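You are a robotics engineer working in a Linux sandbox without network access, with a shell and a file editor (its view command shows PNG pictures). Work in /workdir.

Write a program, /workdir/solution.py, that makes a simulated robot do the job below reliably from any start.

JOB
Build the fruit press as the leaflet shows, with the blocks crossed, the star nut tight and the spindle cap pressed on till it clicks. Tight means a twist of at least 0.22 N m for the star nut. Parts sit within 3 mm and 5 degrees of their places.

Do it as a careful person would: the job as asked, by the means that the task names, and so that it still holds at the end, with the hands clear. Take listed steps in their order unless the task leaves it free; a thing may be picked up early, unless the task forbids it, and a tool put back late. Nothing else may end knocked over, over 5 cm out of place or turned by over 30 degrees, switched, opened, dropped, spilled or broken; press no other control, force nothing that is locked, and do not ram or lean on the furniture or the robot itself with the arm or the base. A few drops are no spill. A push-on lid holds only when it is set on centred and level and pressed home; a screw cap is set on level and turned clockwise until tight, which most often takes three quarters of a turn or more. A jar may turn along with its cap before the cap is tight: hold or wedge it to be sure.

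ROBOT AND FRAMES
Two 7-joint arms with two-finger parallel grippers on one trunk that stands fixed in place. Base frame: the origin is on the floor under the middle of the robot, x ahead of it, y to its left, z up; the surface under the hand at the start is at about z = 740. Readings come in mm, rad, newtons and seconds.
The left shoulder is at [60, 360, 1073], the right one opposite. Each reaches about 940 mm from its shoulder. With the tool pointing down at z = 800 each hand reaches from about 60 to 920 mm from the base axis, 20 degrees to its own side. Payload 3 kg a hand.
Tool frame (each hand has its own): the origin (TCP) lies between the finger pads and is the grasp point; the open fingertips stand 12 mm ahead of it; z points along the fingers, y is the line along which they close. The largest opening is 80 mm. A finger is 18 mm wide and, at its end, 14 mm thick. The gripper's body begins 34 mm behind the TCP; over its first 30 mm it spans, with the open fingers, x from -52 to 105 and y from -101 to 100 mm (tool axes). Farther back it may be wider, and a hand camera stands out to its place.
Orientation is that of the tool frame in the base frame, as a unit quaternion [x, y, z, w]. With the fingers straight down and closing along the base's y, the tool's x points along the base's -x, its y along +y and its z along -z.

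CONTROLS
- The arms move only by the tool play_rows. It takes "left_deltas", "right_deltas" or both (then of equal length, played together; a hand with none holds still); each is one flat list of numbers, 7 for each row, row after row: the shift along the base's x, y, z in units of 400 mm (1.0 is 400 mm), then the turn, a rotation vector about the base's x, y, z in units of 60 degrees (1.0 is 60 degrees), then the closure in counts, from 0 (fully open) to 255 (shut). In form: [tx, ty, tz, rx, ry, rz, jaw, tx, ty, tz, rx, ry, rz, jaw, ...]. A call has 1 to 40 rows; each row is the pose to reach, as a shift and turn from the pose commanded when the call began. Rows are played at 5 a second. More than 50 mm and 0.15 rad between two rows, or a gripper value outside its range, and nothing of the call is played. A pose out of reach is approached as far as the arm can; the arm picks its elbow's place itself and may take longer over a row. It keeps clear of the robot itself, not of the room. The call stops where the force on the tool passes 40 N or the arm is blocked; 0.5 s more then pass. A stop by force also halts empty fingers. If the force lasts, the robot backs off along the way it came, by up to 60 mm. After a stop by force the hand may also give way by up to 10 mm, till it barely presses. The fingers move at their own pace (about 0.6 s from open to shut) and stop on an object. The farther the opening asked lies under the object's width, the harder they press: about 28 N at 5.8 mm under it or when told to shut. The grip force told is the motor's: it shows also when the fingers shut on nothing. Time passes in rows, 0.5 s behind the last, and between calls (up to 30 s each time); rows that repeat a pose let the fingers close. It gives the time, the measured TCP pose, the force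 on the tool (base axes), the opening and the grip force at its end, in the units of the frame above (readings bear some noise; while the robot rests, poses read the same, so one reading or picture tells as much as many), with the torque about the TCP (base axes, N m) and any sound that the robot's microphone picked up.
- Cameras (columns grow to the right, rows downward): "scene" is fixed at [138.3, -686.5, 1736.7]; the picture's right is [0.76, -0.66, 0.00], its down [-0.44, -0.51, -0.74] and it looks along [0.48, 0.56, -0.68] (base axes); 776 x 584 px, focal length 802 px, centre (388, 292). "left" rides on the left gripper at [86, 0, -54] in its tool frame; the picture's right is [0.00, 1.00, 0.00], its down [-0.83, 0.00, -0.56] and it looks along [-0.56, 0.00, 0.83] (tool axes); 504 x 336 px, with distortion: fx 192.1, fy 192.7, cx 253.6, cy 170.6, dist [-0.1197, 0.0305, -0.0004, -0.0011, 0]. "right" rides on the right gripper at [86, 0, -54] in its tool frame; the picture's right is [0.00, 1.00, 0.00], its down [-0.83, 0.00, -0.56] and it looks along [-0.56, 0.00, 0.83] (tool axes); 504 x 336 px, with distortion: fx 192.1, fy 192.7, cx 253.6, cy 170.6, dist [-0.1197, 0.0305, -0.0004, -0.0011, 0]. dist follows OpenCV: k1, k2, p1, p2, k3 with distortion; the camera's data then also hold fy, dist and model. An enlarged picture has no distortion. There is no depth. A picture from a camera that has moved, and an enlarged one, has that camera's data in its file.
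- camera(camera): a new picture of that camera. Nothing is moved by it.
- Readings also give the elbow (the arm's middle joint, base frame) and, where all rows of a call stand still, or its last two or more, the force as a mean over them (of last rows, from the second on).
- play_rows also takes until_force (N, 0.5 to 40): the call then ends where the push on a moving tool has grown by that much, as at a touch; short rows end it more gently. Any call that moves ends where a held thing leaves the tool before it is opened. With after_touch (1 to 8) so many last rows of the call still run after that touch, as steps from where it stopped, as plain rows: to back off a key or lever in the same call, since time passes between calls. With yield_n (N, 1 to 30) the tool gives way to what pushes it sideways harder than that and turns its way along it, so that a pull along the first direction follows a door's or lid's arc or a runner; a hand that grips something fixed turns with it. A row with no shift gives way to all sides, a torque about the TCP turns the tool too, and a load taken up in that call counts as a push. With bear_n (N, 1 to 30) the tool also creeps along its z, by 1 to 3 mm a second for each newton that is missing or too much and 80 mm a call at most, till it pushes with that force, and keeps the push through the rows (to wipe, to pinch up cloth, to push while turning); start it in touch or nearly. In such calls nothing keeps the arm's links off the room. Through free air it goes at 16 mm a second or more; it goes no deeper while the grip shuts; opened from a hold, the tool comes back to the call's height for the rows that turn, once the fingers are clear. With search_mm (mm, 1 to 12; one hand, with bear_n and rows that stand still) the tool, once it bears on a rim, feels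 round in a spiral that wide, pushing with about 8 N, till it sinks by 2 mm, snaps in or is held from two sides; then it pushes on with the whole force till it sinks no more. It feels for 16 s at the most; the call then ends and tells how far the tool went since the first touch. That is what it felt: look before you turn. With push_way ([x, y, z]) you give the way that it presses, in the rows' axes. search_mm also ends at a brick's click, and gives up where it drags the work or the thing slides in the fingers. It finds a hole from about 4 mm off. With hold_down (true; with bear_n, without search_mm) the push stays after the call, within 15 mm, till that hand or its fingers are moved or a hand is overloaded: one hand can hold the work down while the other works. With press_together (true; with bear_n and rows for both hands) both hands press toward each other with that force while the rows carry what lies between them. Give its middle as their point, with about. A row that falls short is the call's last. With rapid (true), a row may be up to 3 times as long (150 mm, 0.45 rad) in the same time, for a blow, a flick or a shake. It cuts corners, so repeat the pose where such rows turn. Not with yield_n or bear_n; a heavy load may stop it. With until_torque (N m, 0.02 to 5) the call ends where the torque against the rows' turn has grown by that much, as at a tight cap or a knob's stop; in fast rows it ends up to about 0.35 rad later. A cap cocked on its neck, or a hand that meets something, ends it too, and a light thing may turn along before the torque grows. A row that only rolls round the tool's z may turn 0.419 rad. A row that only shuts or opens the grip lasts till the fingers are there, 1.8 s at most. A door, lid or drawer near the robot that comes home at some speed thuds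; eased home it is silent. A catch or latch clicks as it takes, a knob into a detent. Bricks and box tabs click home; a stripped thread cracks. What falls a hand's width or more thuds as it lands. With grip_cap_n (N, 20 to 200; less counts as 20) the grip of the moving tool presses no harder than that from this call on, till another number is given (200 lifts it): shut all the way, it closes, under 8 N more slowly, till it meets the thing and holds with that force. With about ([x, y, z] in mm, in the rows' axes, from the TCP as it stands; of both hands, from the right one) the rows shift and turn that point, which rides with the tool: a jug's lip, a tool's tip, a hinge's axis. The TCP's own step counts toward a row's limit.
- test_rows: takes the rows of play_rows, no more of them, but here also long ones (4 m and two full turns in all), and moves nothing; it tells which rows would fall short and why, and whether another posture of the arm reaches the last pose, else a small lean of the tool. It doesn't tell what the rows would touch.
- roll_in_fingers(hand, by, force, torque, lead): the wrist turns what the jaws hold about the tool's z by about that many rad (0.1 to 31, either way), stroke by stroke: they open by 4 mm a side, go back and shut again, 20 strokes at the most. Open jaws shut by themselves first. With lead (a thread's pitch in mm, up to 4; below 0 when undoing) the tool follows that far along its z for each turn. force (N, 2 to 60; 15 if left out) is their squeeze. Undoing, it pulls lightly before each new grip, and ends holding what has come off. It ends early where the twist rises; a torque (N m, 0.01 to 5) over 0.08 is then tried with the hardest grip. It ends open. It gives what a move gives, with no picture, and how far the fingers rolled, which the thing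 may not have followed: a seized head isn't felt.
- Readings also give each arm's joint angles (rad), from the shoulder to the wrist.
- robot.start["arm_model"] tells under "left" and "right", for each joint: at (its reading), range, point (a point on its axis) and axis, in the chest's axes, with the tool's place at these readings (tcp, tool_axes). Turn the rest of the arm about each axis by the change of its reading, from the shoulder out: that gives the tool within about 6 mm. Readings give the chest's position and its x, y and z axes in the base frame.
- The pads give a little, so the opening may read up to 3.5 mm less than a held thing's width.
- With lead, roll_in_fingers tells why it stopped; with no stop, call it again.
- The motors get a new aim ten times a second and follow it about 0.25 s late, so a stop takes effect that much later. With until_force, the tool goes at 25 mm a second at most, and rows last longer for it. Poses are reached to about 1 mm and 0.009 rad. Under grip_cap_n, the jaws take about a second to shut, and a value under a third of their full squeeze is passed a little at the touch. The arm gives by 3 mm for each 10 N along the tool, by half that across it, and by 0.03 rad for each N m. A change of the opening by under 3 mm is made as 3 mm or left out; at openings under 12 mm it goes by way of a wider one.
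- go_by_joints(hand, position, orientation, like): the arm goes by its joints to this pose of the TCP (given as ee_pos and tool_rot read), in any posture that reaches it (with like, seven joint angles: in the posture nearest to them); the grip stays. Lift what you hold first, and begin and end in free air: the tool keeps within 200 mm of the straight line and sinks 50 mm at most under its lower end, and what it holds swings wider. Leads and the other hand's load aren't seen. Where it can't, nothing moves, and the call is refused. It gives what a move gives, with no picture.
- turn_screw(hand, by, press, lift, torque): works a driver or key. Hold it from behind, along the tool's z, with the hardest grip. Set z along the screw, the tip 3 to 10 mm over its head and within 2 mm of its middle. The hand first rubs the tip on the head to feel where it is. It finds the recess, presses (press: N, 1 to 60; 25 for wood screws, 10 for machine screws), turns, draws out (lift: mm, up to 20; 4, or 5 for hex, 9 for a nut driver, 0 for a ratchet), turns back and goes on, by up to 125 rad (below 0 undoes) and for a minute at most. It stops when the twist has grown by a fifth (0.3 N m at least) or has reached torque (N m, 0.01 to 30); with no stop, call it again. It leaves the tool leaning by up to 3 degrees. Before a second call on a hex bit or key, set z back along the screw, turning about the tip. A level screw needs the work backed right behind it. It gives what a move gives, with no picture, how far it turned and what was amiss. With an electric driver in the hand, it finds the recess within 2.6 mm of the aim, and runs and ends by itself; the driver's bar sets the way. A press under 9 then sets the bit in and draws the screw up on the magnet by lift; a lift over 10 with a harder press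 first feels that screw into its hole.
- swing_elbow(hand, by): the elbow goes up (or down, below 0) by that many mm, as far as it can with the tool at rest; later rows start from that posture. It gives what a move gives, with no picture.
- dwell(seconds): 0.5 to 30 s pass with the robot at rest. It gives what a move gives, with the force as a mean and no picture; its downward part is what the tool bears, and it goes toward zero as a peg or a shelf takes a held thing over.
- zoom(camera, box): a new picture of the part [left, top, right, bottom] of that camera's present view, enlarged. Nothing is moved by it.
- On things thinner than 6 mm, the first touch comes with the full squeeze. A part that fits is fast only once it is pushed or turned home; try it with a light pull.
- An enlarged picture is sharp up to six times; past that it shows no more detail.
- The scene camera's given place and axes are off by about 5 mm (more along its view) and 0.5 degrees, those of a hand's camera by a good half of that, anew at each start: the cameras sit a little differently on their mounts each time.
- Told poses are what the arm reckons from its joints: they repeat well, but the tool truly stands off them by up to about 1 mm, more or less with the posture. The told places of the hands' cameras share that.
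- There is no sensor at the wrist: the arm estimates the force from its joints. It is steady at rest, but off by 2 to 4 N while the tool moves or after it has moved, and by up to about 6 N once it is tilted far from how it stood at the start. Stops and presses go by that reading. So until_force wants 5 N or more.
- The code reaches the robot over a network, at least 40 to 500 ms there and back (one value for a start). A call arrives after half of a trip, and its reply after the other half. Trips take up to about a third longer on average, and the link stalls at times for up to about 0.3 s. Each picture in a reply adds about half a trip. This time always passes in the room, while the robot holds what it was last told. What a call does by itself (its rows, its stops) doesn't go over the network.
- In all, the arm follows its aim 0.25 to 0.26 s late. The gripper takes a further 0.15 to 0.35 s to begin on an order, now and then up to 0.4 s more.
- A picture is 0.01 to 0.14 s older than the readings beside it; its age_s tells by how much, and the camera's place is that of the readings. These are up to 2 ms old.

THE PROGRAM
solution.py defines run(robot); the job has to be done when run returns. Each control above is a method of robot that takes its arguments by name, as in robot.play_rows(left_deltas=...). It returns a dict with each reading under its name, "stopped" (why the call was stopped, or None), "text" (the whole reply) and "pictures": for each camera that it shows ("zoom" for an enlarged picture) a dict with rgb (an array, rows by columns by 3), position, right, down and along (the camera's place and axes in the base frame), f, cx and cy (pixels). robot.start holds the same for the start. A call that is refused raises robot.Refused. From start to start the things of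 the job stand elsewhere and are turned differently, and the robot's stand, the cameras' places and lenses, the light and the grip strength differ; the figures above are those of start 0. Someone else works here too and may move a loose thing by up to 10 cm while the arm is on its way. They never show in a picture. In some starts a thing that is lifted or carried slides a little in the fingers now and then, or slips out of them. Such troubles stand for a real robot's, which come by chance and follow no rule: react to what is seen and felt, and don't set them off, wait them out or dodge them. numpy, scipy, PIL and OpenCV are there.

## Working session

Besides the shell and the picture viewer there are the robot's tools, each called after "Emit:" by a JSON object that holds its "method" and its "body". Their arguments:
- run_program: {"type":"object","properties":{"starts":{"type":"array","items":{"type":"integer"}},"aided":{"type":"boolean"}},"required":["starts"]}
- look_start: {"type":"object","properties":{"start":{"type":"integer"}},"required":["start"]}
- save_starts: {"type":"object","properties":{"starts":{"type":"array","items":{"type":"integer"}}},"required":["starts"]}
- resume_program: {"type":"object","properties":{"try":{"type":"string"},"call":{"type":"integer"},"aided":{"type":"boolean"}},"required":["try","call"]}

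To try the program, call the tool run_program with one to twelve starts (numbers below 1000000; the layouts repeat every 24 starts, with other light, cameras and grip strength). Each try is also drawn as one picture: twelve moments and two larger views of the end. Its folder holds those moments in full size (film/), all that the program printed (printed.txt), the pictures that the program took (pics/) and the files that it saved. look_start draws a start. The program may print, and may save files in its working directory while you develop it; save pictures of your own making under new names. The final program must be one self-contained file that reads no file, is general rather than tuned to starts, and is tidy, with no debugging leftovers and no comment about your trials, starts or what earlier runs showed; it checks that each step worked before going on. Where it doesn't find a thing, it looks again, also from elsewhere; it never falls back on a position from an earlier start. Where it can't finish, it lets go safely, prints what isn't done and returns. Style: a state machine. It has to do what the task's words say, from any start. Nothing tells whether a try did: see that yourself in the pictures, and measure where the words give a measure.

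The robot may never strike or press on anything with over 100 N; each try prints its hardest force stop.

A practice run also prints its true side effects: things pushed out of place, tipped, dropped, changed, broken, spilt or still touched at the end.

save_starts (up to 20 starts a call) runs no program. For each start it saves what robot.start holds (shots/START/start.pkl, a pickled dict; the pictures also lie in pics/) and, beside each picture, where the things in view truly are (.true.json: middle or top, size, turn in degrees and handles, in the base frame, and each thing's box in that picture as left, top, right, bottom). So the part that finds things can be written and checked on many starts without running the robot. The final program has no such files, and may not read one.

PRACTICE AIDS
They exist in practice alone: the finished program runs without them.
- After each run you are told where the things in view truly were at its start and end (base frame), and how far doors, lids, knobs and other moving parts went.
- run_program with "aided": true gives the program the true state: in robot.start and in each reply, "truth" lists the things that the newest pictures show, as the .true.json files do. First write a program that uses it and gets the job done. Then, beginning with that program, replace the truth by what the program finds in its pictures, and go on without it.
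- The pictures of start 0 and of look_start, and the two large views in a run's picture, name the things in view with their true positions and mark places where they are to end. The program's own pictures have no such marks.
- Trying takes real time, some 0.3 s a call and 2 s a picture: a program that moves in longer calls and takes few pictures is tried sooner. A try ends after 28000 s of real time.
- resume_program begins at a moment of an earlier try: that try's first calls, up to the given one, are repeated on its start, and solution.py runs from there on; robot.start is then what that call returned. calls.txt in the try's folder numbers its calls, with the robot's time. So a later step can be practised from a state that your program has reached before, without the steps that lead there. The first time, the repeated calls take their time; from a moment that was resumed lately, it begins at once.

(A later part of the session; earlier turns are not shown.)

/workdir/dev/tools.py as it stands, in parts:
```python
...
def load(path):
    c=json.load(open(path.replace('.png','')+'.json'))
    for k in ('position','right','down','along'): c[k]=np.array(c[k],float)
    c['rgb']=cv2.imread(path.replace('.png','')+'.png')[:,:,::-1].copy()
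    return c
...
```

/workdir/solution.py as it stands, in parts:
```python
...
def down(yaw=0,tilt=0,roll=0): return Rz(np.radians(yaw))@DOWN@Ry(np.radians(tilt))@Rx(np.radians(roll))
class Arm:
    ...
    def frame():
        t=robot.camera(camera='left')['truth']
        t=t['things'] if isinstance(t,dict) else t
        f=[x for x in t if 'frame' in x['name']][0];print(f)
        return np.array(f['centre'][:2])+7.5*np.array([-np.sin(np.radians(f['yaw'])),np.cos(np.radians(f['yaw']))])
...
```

View /workdir/runs/008_start6/film.png

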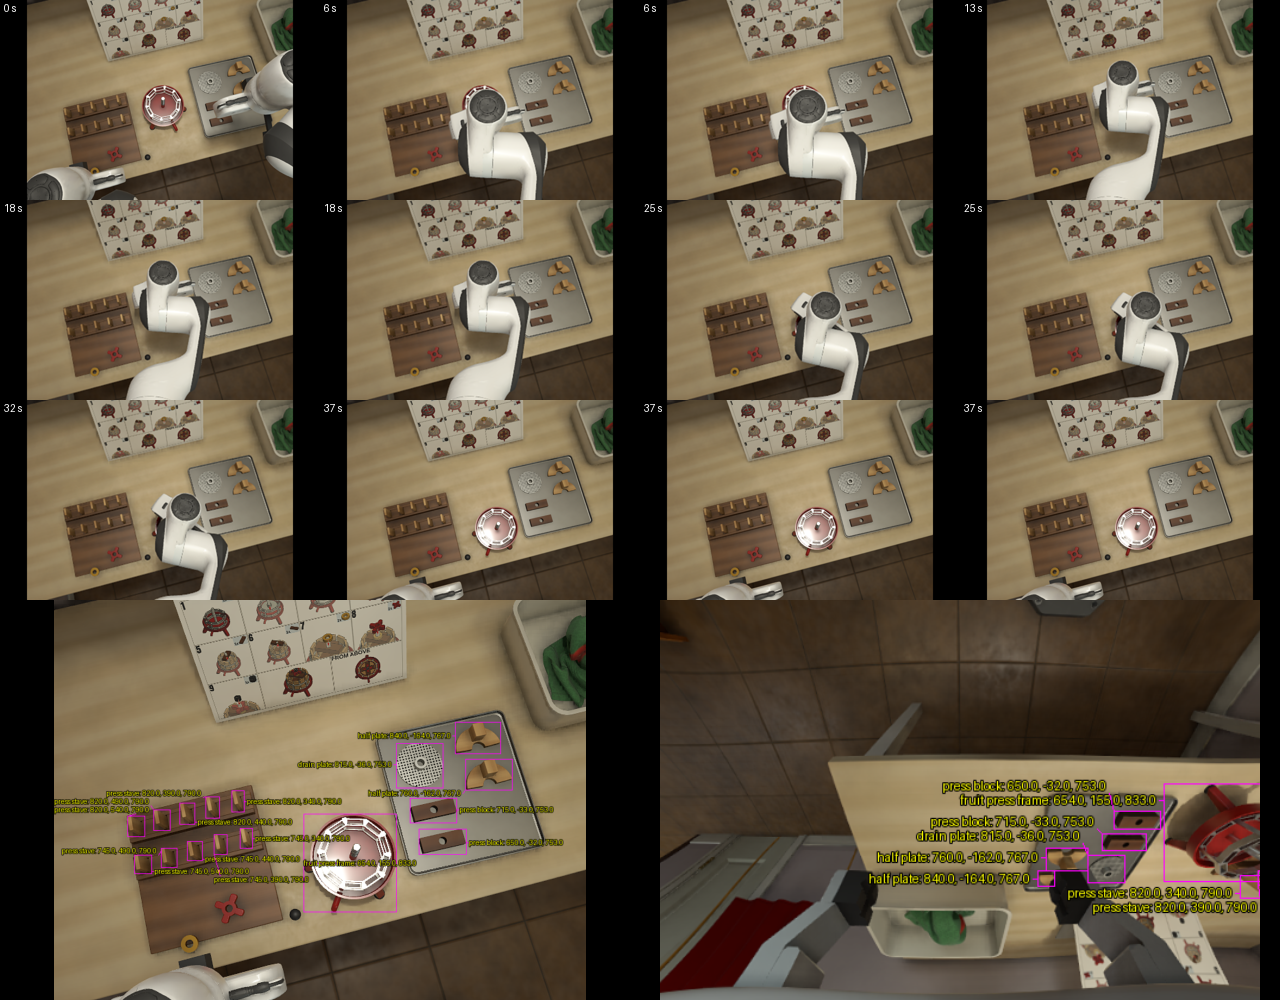

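```bash
cd /workdir; python3 - <<'EOF'
import pickle,numpy as np
for s in range(12):
    d=pickle.load(open(f'shots/{s}/start.pkl','rb'))
    print(s,d['chest position'],d['chest axes'][0],d['left_ee_pos'],d['left_tool_rot'],d['right_ee_pos'],d['right_tool_rot'],d['arm_model']['left']['point'][0],d['left_joint angles'][6],d['right_joint angles'][6])
import sys
sys.path.insert(0,'dev')
from base import *
L=pickle.load(open('runs/007_start6/log.pkl','rb'))
for e in L[:40]:
    c=e[4];C=np.stack([c['right'],c['down'],c['along']],1)
    print(e[0],e[1],np.round(e[3].T@(c['position']-e[2]),2),np.round(Rot.from_matrix(e[3].T@C).as_rotvec(),4),c['f'],c['cx'],c['cy'],c['rgb'].shape)
print(c['position'],c['right'],c.keys())
EOF
```

```text
0 [0.1, 0.2, 1073.1] [1.0, -0.0004, 0.0] [460.4, 429.9, 1048.4] [0.002, 1.0, 0.001, 0.0] [598.1, -80.8, 1130.5] [0.0, 1.0, 0.0, 0.0] [60.0, 360.0, 0.0] -0.195 0.489
1 [0.1, -0.1, 1073.0] [1.0, 0.0, 0.0] [552.5, 422.0, 1112.5] [0.0, 1.0, 0.0, 0.0] [482.0, -54.5, 1038.0] [0.0, 1.0, 0.0, 0.001] [60.0, 360.0, 0.0] -0.119 0.623
2 [0.0, 0.2, 1072.9] [1.0, 0.0, 0.0] [600.4, 277.4, 1036.4] [0.0, 1.0, 0.0, 0.0] [527.7, -229.6, 1048.3] [0.0, 1.0, 0.0, 0.0] [60.0, 360.0, 0.0] 0.152 0.257
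3 [0.0, 0.2, 1072.9] [1.0, 0.0, 0.0] [516.8, 183.7, 1115.6] [0.0, 1.0, 0.0, 0.001] [630.2, -264.8, 1074.2] [0.0, 1.0, 0.0, 0.0] [60.0, 360.0, 0.0] 0.349 0.169
4 [0.1, -0.1, 1072.9] [1.0, 0.0, 0.0] [416.4, 336.1, 1076.1] [0.0, 1.0, 0.0, 0.0] [509.3, -128.1, 1087.5] [0.0, 1.0, 0.0, 0.0] [60.0, 360.0, 0.0] 0.058 0.464
5 [-0.0, 0.1, 1073.0] [1.0, -0.0004, 0.0] [448.1, 261.9, 1033.4] [0.001, 1.0, 0.0, 0.0] [639.3, -221.1, 1100.6] [0.001, 1.0, 0.0, 0.0] [60.0, 360.0, 0.0] 0.195 0.244
6 [-0.1, 0.0, 1073.0] [1.0, 0.0, 0.0] [546.5, 430.9, 1082.2] [0.001, 1.0, 0.0, 0.0] [634.9, -16.8, 1124.2] [0.001, 1.0, -0.001, -0.001] [60.0, 360.0, 0.0] -0.143 0.553
7 [-0.1, 0.0, 1072.9] [1.0, -0.0004, 0.0] [438.9, 295.9, 1102.0] [0.0, 1.0, 0.0, 0.001] [666.7, -189.0, 1041.5] [0.0, 1.0, 0.0, 0.001] [60.0, 360.0, 0.0] 0.129 0.291
8 [-0.1, -0.1, 1073.1] [1.0, -0.0004, 0.0] [254.2, 599.5, 1039.3] [0.001, 1.0, -0.001, 0.001] [514.8, -112.7, 1102.6] [0.0, 1.0, 0.0, 0.0] [60.0, 360.0, 0.0] -0.939 0.49
9 [-0.0, -0.1, 1073.0] [1.0, -0.0004, 0.0] [556.9, 220.4, 1097.1] [0.0, 1.0, 0.0, 0.0] [566.1, -258.8, 1121.9] [0.0, 1.0, 0.0, 0.0] [60.0, 360.0, 0.0] 0.262 0.188
10 [0.1, 0.0, 1072.8] [1.0, 0.0, 0.0] [443.3, 261.5, 1073.6] [0.0, 1.0, 0.0, 0.0] [686.3, -103.4, 1100.8] [0.0, 1.0, 0.0, 0.0] [60.0, 360.0, 0.0] 0.192 0.407
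11 [0.0, -0.1, 1073.1] [1.0, -0.0004, 0.0] [488.5, 367.7, 1030.9] [0.0, 1.0, 0.001, 0.0] [550.0, -105.5, 1044.3] [0.0, 1.0, 0.001, 0.0] [60.0, 360.0, 0.0] -0.026 0.482
frame left [ 86.01   0.63 -53.93] [-0.4683 -0.4691  1.5177] 352.6 250.1 260.8 (332, 504, 3)
frame left [ 86.52   0.27 -54.09] [-0.4685 -0.4687  1.5182] 352.1 250.5 262.1 (332, 504, 3)
frame left [ 85.52   0.33 -53.72] [-0.4668 -0.4686  1.5216] 353.0 252.1 260.9 (332, 504, 3)
stave left [ 86.11  -0.19 -53.83] [-0.4675 -0.468   1.5176] 402.6 251.0 273.0 (332, 504, 3)
stave left [ 8.666e+01  8.000e-02 -5.380e+01] [-0.4686 -0.4687  1.5174] 411.7 251.6 198.5 (332, 504, 3)
stave left [ 86.16  -0.17 -53.87] [-0.4677 -0.4664  1.5207] 407.6 252.7 198.9 (332, 504, 3)
stave left [ 86.13   0.2  -53.87] [-0.4682 -0.4672  1.518 ] 440.0 237.1 241.1 (332, 504, 3)
nut left [ 86.11   0.22 -54.03] [-0.4668 -0.4657  1.5199] 512.1 249.8 293.6 (332, 504, 3)
nut left [ 86.34   0.5  -53.7 ] [-0.4676 -0.4693  1.5192] 738.9 251.3 219.3 (332, 504, 3)
nut left [ 85.32   0.46 -54.19] [-0.4656 -0.4681  1.5203] 769.6 253.0 219.8 (332, 504, 3)
nut left [ 86.02  -0.49 -54.25] [-0.4678 -0.4666  1.5177] 758.6 252.1 309.3 (332, 504, 3)
washer left [ 85.92   0.23 -53.86] [-0.4675 -0.4671  1.5213] 840.1 249.0 373.4 (332, 504, 3)
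washer left [ 8.641e+01  5.000e-02 -5.407e+01] [-0.4667 -0.4694  1.5184] 1128.4 255.2 247.8 (332, 504, 3)
washer left [ 86.43   0.61 -53.9 ] [-0.4668 -0.4667  1.5204] 1130.3 251.1 251.4 (332, 504, 3)
washer left [ 8.595e+01  6.000e-02 -5.408e+01] [-0.4653 -0.4668  1.5187] 1117.4 249.2 378.1 (332, 504, 3)
cap left [ 8.611e+01 -6.000e-02 -5.373e+01] [-0.4672 -0.4687  1.5187] 850.5 250.1 376.4 (332, 504, 3)
cap left [ 86.25   0.17 -54.02] [-0.468  -0.4685  1.5189] 1128.4 251.1 247.2 (332, 504, 3)
cap left [ 85.96   0.26 -53.73] [-0.4664 -0.4689  1.5205] 1130.3 257.9 245.4 (332, 504, 3)
cap left [ 85.92   0.14 -53.55] [-0.4666 -0.4691  1.5183] 1117.4 256.4 371.6 (332, 504, 3)
drain right [ 86.85  -1.1  -54.16] [-0.469  -0.4671  1.5201] 411.0 249.0 273.7 (332, 504, 3)
drain right [ 85.75  -1.52 -53.84] [-0.4686 -0.468   1.5193] 432.8 245.6 199.0 (332, 504, 3)
drain right [ 87.54  -0.15 -53.84] [-0.4662 -0.4675  1.5208] 430.9 257.1 199.6 (332, 504, 3)
drain right [ 87.56  -0.62 -54.19] [-0.4668 -0.4678  1.5184] 463.4 251.9 205.2 (332, 504, 3)
half right [ 86.97  -0.75 -53.89] [-0.467  -0.4674  1.5175] 413.0 251.2 275.2 (332, 504, 3)
half right [ 86.05  -1.56 -54.06] [-0.4662 -0.4686  1.5178] 419.8 252.6 199.7 (332, 504, 3)
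half right [ 87.28   0.7  -54.07] [-0.4678 -0.4669  1.5204] 419.3 250.3 201.3 (332, 504, 3)
half right [ 87.43  -1.18 -54.57] [-0.4668 -0.4659  1.5174] 419.3 253.5 200.5 (332, 504, 3)
block right [ 86.46  -1.46 -53.3 ] [-0.4671 -0.4683  1.5181] 456.3 252.7 285.6 (332, 504, 3)
block right [ 85.9   -1.5  -53.29] [-0.4666 -0.4683  1.5184] 466.5 253.3 204.4 (332, 504, 3)
block right [ 87.2    0.87 -53.84] [-0.4684 -0.4674  1.5208] 462.1 251.7 202.9 (332, 504, 3)
block right [ 87.2   -0.93 -54.46] [-0.4681 -0.468   1.5185] 492.6 249.7 205.8 (332, 504, 3)
[518.2 -80.4 852.7] [-0.3374  0.9414 -0.0029] dict_keys(['position', 'right', 'down', 'along', 'f', 'cx', 'cy', 'age_s', 'rgb'])
```

```bash
cd /workdir; mkdir -p src; cat > src/a_geometry.py <<'EOF'
"""Builds the fruit press of the leaflet with two arms and their hand cameras.

Lengths are mm, angles rad unless a name says degrees; a pose is a 4 x 4 matrix in the base frame.
"""
from dataclasses import dataclass, field

import cv2
import numpy as np
from scipy.optimize import least_squares
from scipy.spatial.transform import Rotation

PI = np.pi
rad = np.radians
norm = np.linalg.norm
inv = np.linalg.inv


# ---------------------------------------------------------------------------------------------
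# Poses

def pose(position=(0, 0, 0), rotvec=(0, 0, 0)):
    result = np.eye(4)
    result[:3, :3] = Rotation.from_rotvec(rotvec).as_matrix()
    result[:3, 3] = position
    return result


def shift(x=0.0, y=0.0, z=0.0):
    return pose((x, y, z))


def upright(position, yaw=0.0):
    return pose(position, (0, 0, yaw))


def hand_pose(position, yaw=0.0, lean=0.0):
    """Fingers down. At yaw 0 the camera is on the robot's side; a lean over 0 raises the camera."""
    return upright(position, yaw) @ pose(rotvec=(0, PI + lean, 0))


def apply(transform, points):
    return np.asarray(points, float) @ transform[:3, :3].T + transform[:3, 3]


def place_of(transform):
    return transform[:3, 3]


def yaw_of(transform):
    """Heading of a pose, taken from its y axis, which stays level when a hand leans."""
    return np.arctan2(-transform[0, 1], transform[1, 1])


def rotvec_of(transform):
    return Rotation.from_matrix(transform[:3, :3]).as_rotvec()


def wrap(angle, period=2 * PI):
    return (angle + period / 2) % period - period / 2


def apart(a, b):
    """Distance and angle between two poses."""
    return norm(place_of(a) - place_of(b)), norm(rotvec_of(inv(a) @ b))


def unit(vector):
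    return vector / norm(vector, axis=-1, keepdims=True)


def turned(corners, angle):
    c, s = np.cos(angle), np.sin(angle)
    return np.asarray(corners, float) @ [[c, s], [-s, c]]


def rectangle(x0, x1, y0, y1):
    return np.array([(x0, y0), (x1, y0), (x1, y1), (x0, y1)], float)


def circle(radius, count, start=0.0, end=2 * PI):
    angles = start + (np.arange(count) + 0.5) / count * (end - start)
    return radius * np.c_[np.cos(angles), np.sin(angles)]


def at_height(corners, z):
    return np.c_[corners, np.full(len(corners), z)]


EOF
cat > src/d_arm.py <<'EOF'
# ---------------------------------------------------------------------------------------------
# Arms

class Trouble(Exception):
    """A step didn't go as planned."""


CAMERA_IN_TOOL = np.array([[0, -0.827, -0.5622, 86.2], [1, 0, 0, 0], [0, -0.5622, 0.827, -53.9], [0, 0, 0, 1]])
CAMERA_IN_TOOL[:3, :3] = Rotation.from_matrix(CAMERA_IN_TOOL[:3, :3]).as_matrix()
UPPER_ARM, FOREARM, FOREARM_KINK = 326.6, 392.8, rad(12.1)
WRIST_BACK, WRIST_ASIDE = 206.0, 88.0
FULL_OPENING = 80.0


class Arm:
    """One arm with its gripper and camera."""

    def __init__(self, robot, side):
        self.robot, self.side = robot, side
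        model = robot.start["arm_model"][side]
        self.shoulder = np.add(robot.start["chest position"], model["point"][0])
        self.roll_range = model["range"][6]
        self.roll_sense = 1.0 if side == "left" else -1.0
        self.lens = robot.start["pictures"][side]
        self.mount = np.eye(4)          # true camera in the told camera
        self.offset = np.zeros(3)       # the camera's account of the TCP less the reading
        self.opening = FULL_OPENING
        self.read(robot.start)
        self.aim = self.told.copy()

    def read(self, reply):
        self.reply = reply
        self.told = pose(reply[self.side + "_ee_pos"], Rotation.from_quat(reply[self.side + "_tool_rot"]).as_rotvec())
        self.width = reply[self.side + "_grip_width"]
        self.force = np.array(reply[self.side + "_contact_force"])
        self.torque = np.array(reply[self.side + "_ft_torque"])

    @property
    def tool(self):
        return shift(*self.offset) @ self.told

    def posture(self, tool):
        """Shoulder-to-wrist distance, wrist bend and last joint's angle for a pose, elbow up."""
        axis = tool[:3, 2]
        forearm = unit(place_of(tool) - self.shoulder) * [1, 1, 0]
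        for _ in range(6):
            aside = unit(forearm - (forearm @ axis) * axis)
            span = place_of(tool) - WRIST_BACK * axis - WRIST_ASIDE * aside - self.shoulder
            stretch = norm(span)
            corner = np.arccos(min(1.0, (stretch ** 2 + FOREARM ** 2 - UPPER_ARM ** 2) / (2 * stretch * FOREARM)))
            slope = np.arcsin(span[2] / stretch) - corner - FOREARM_KINK
            forearm = np.r_[unit(span[:2]) * np.cos(slope), np.sin(slope)]
        roll = self.roll_sense * np.arctan2(-aside @ tool[:3, 1], -aside @ tool[:3, 0]) * -1
        middle = np.mean(self.roll_range)
        return stretch, np.arccos(forearm @ axis), middle + wrap(roll - middle)

    def heading(self, tool):
        """The pose's yaw, unwound as the last joint has to be to get there."""
        bearing = np.arctan2(*(place_of(tool) - self.shoulder)[1::-1])
        rough = bearing + self.roll_sense * self.posture(tool)[2]
        return rough + wrap(yaw_of(tool) - rough)

    def between(self, start, goal, pace, turn_pace):
        """Evenly spaced poses up to the goal, turning the way that the last joint allows."""
        yaws = self.heading(start), self.heading(goal)
        first, last = (pose(rotvec=(0, 0, -yaw)) @ end for yaw, end in zip(yaws, (start, goal)))
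        tip = rotvec_of(last @ inv(first))
        distance = norm(place_of(goal) - place_of(start))
        count = int(max(distance / pace, np.hypot(yaws[1] - yaws[0], norm(tip)) / turn_pace)) + 1
        steps = []
        for share in np.arange(1, count + 1) / count:
            step = pose(rotvec=(0, 0, yaws[0] + share * (yaws[1] - yaws[0]))) @ pose(rotvec=share * tip) @ first
            step[:3, 3] = place_of(start) + share * (place_of(goal) - place_of(start))
            steps.append(step)
        return steps

    def rows(self, steps):
        closure = 255 * (1 - self.opening / FULL_OPENING)
        back = inv(self.aim)
        return [float(value) for step in steps for value in
                (*(place_of(step) - place_of(self.aim)) / 400, *rotvec_of(step @ back) / (PI / 3), closure)]

    def play(self, steps, **options):
        """Plays poses as rows. Returns why the arm stopped early, or None."""
        while steps:
            count = 1
            while count < min(len(steps), 40) and apart(self.aim, steps[count])[1] < 2.9:
                count += 1
            batch, steps = steps[:count], steps[count:]
            self.read(self.robot.play_rows(**{self.side + "_deltas": self.rows(batch)}, **options))
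            distance, angle = apart(self.told, batch[-1])
            if self.reply["stopped"] or distance > 8 or angle > 0.06:
                self.aim = self.told.copy()
                return self.reply["stopped"] or "fell short"
            self.aim = batch[-1]
        return None

    def move(self, *goals, pace=40.0, turn_pace=0.14, rest=1, **options):
        steps, start = [], self.aim
        for goal in goals:
            goal = shift(*-self.offset) @ goal
            steps += self.between(start, goal, pace, turn_pace) + [goal] * rest
            start = goal
        return self.play(steps, **options)

    def go(self, *goals, **options):
        """A move through free air, which nothing may stop."""
        stopped = self.move(*goals, **options)
        if stopped:
            raise Trouble(f"the {self.side} arm stopped on its way: {stopped}")

    def set_opening(self, opening, **options):
        self.opening = float(np.clip(opening, 0, FULL_OPENING))
        self.play([self.aim] * 3, **options)

    def look(self, points, least=28.0):
        """An enlarged picture that holds the given points."""
        height, width = self.lens["rgb"].shape[:2]
        seen = apply(inv(self.tool @ CAMERA_IN_TOOL @ self.mount), points)
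        flat = seen[:, :2] / np.maximum(seen[:, 2:], 1.0)
        square = np.minimum((flat ** 2).sum(1, keepdims=True), 3.0)
        k1, k2 = self.lens["dist"][:2]
        pixels = flat * (1 + k1 * square + k2 * square ** 2) * self.lens["f"] + (self.lens["cx"], self.lens["cy"])
        low, high = np.clip([pixels.min(0), pixels.max(0)], 0, (width, height))
        half = np.array([width / height, 1.0])
        half = half * np.clip(((high - low) / 2 / half).max(), least, height / 2 - 0.01)
        middle = np.clip((low + high) / 2, half, (width, height) - half)
        box = [float(value) for value in (*(middle - half), *(middle + half))]
        view = View(self.robot.zoom(camera=self.side, box=box)["pictures"]["zoom"], self.mount)
        self.offset = place_of(view.tool) - place_of(self.told)
        return view


EOF
cat > src/c_vision.py <<'EOF'
# ---------------------------------------------------------------------------------------------
# Vision

class View:
    """An undistorted picture from a hand camera."""

    def __init__(self, picture, mount):
        self.picture = picture
        told = np.eye(4)
        told[:3] = np.stack([picture[key] for key in ("right", "down", "along", "position")], axis=1)
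        self.told = pose(place_of(told), rotvec_of(told))
        self.tool = self.told @ inv(CAMERA_IN_TOOL)
        self.camera = self.told @ mount
        self.focal, self.centre = picture["f"], np.array([picture["cx"], picture["cy"]]) - 0.5
        self.image = cv2.GaussianBlur(np.asarray(picture["rgb"], np.float32), (0, 0), 0.6)

EOF
cat > dev/x1.py <<'EOF'
import pickle
def run(robot):
    L=Arm(robot,'left');R=Arm(robot,'right');log=[]
    def over(a,x,y,h):
        yaw=np.arctan2(y-a.shoulder[1],x-a.shoulder[0])-a.roll_sense*rad(172)
        T=hand_pose((0,0,0),yaw,rad(34));T[:3,3]=np.array([x,y,740+h])-place_of(T@CAMERA_IN_TOOL);return T
    def park(a): return hand_pose((430,a.roll_sense*520,1060),a.roll_sense*rad(-60),0)
    R.go(park(R))
    for a,ys in ((L,(560,330,100)),(R,(-70,-300))):
        for y in ys:
            T=over(a,730,y,400);s=a.move(T)
            print(a.side,y,s,np.round(a.posture(T),2),a.reply[a.side+'_joint angles'],a.reply['t'])
            v=a.look(apply(T@CAMERA_IN_TOOL,[(-290,-210,400),(290,170,400)]))
            log.append((a.side,v.picture))
        a.go(park(a))
    pickle.dump(log,open('log.pkl','wb'))
EOF
cat src/a_geometry.py src/c_vision.py src/d_arm.py dev/x1.py > solution.py
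python3 - <<'EOF'
import pickle,numpy as np
exec(open('/workdir/solution.py').read())
class Rb: pass
for s in (0,8):
  r=Rb();r.start=pickle.load(open(f'/workdir/shots/{s}/start.pkl','rb'))
  for side in ('left','right'):
    a=Arm(r,side);print(np.round(a.posture(a.told),3),r.start[side+'_joint angles'],a.heading(a.told))
print(hand_pose((0,0,0),0,rad(34))@CAMERA_IN_TOOL)
EOF
```

```text
[3.66255e+02 9.90000e-01 1.74000e-01] [-0.223, -0.405, 0.049, 2.553, 0.021, 0.991, -0.195] -0.003999998666651627
[ 5.81159e+02  1.26400e+00 -4.78000e-01] [0.4, 0.147, 0.086, 1.73, -0.012, 1.267, 0.489] 2.220446049250313e-16
[279.823   1.062   0.894] [-0.962, -0.754, 0.07, 2.829, 0.058, 1.066, -0.939] -0.0020019993273256986
[490.11    1.134  -0.498] [0.41, -0.112, 0.086, 2.117, 0.01, 1.136, 0.49] 1.1102230246251565e-16
[[ 0.00000000e+00  9.99993404e-01  3.63206371e-03 -4.13225413e+01]
 [ 1.00000000e+00  0.00000000e+00  0.00000000e+00  0.00000000e+00]
 [ 0.00000000e+00  3.63206371e-03 -9.99993404e-01  9.28875534e+01]
 [ 0.00000000e+00  0.00000000e+00  0.00000000e+00  1.00000000e+00]]
```

```bash
cd /workdir; sed -i 's/-aside @ tool\[:3, 0\]) \* -1/-aside @ tool[:3, 0])/' src/d_arm.py; cat src/a_geometry.py src/c_vision.py src/d_arm.py dev/x1.py > solution.py
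```

```text
(no output)
```

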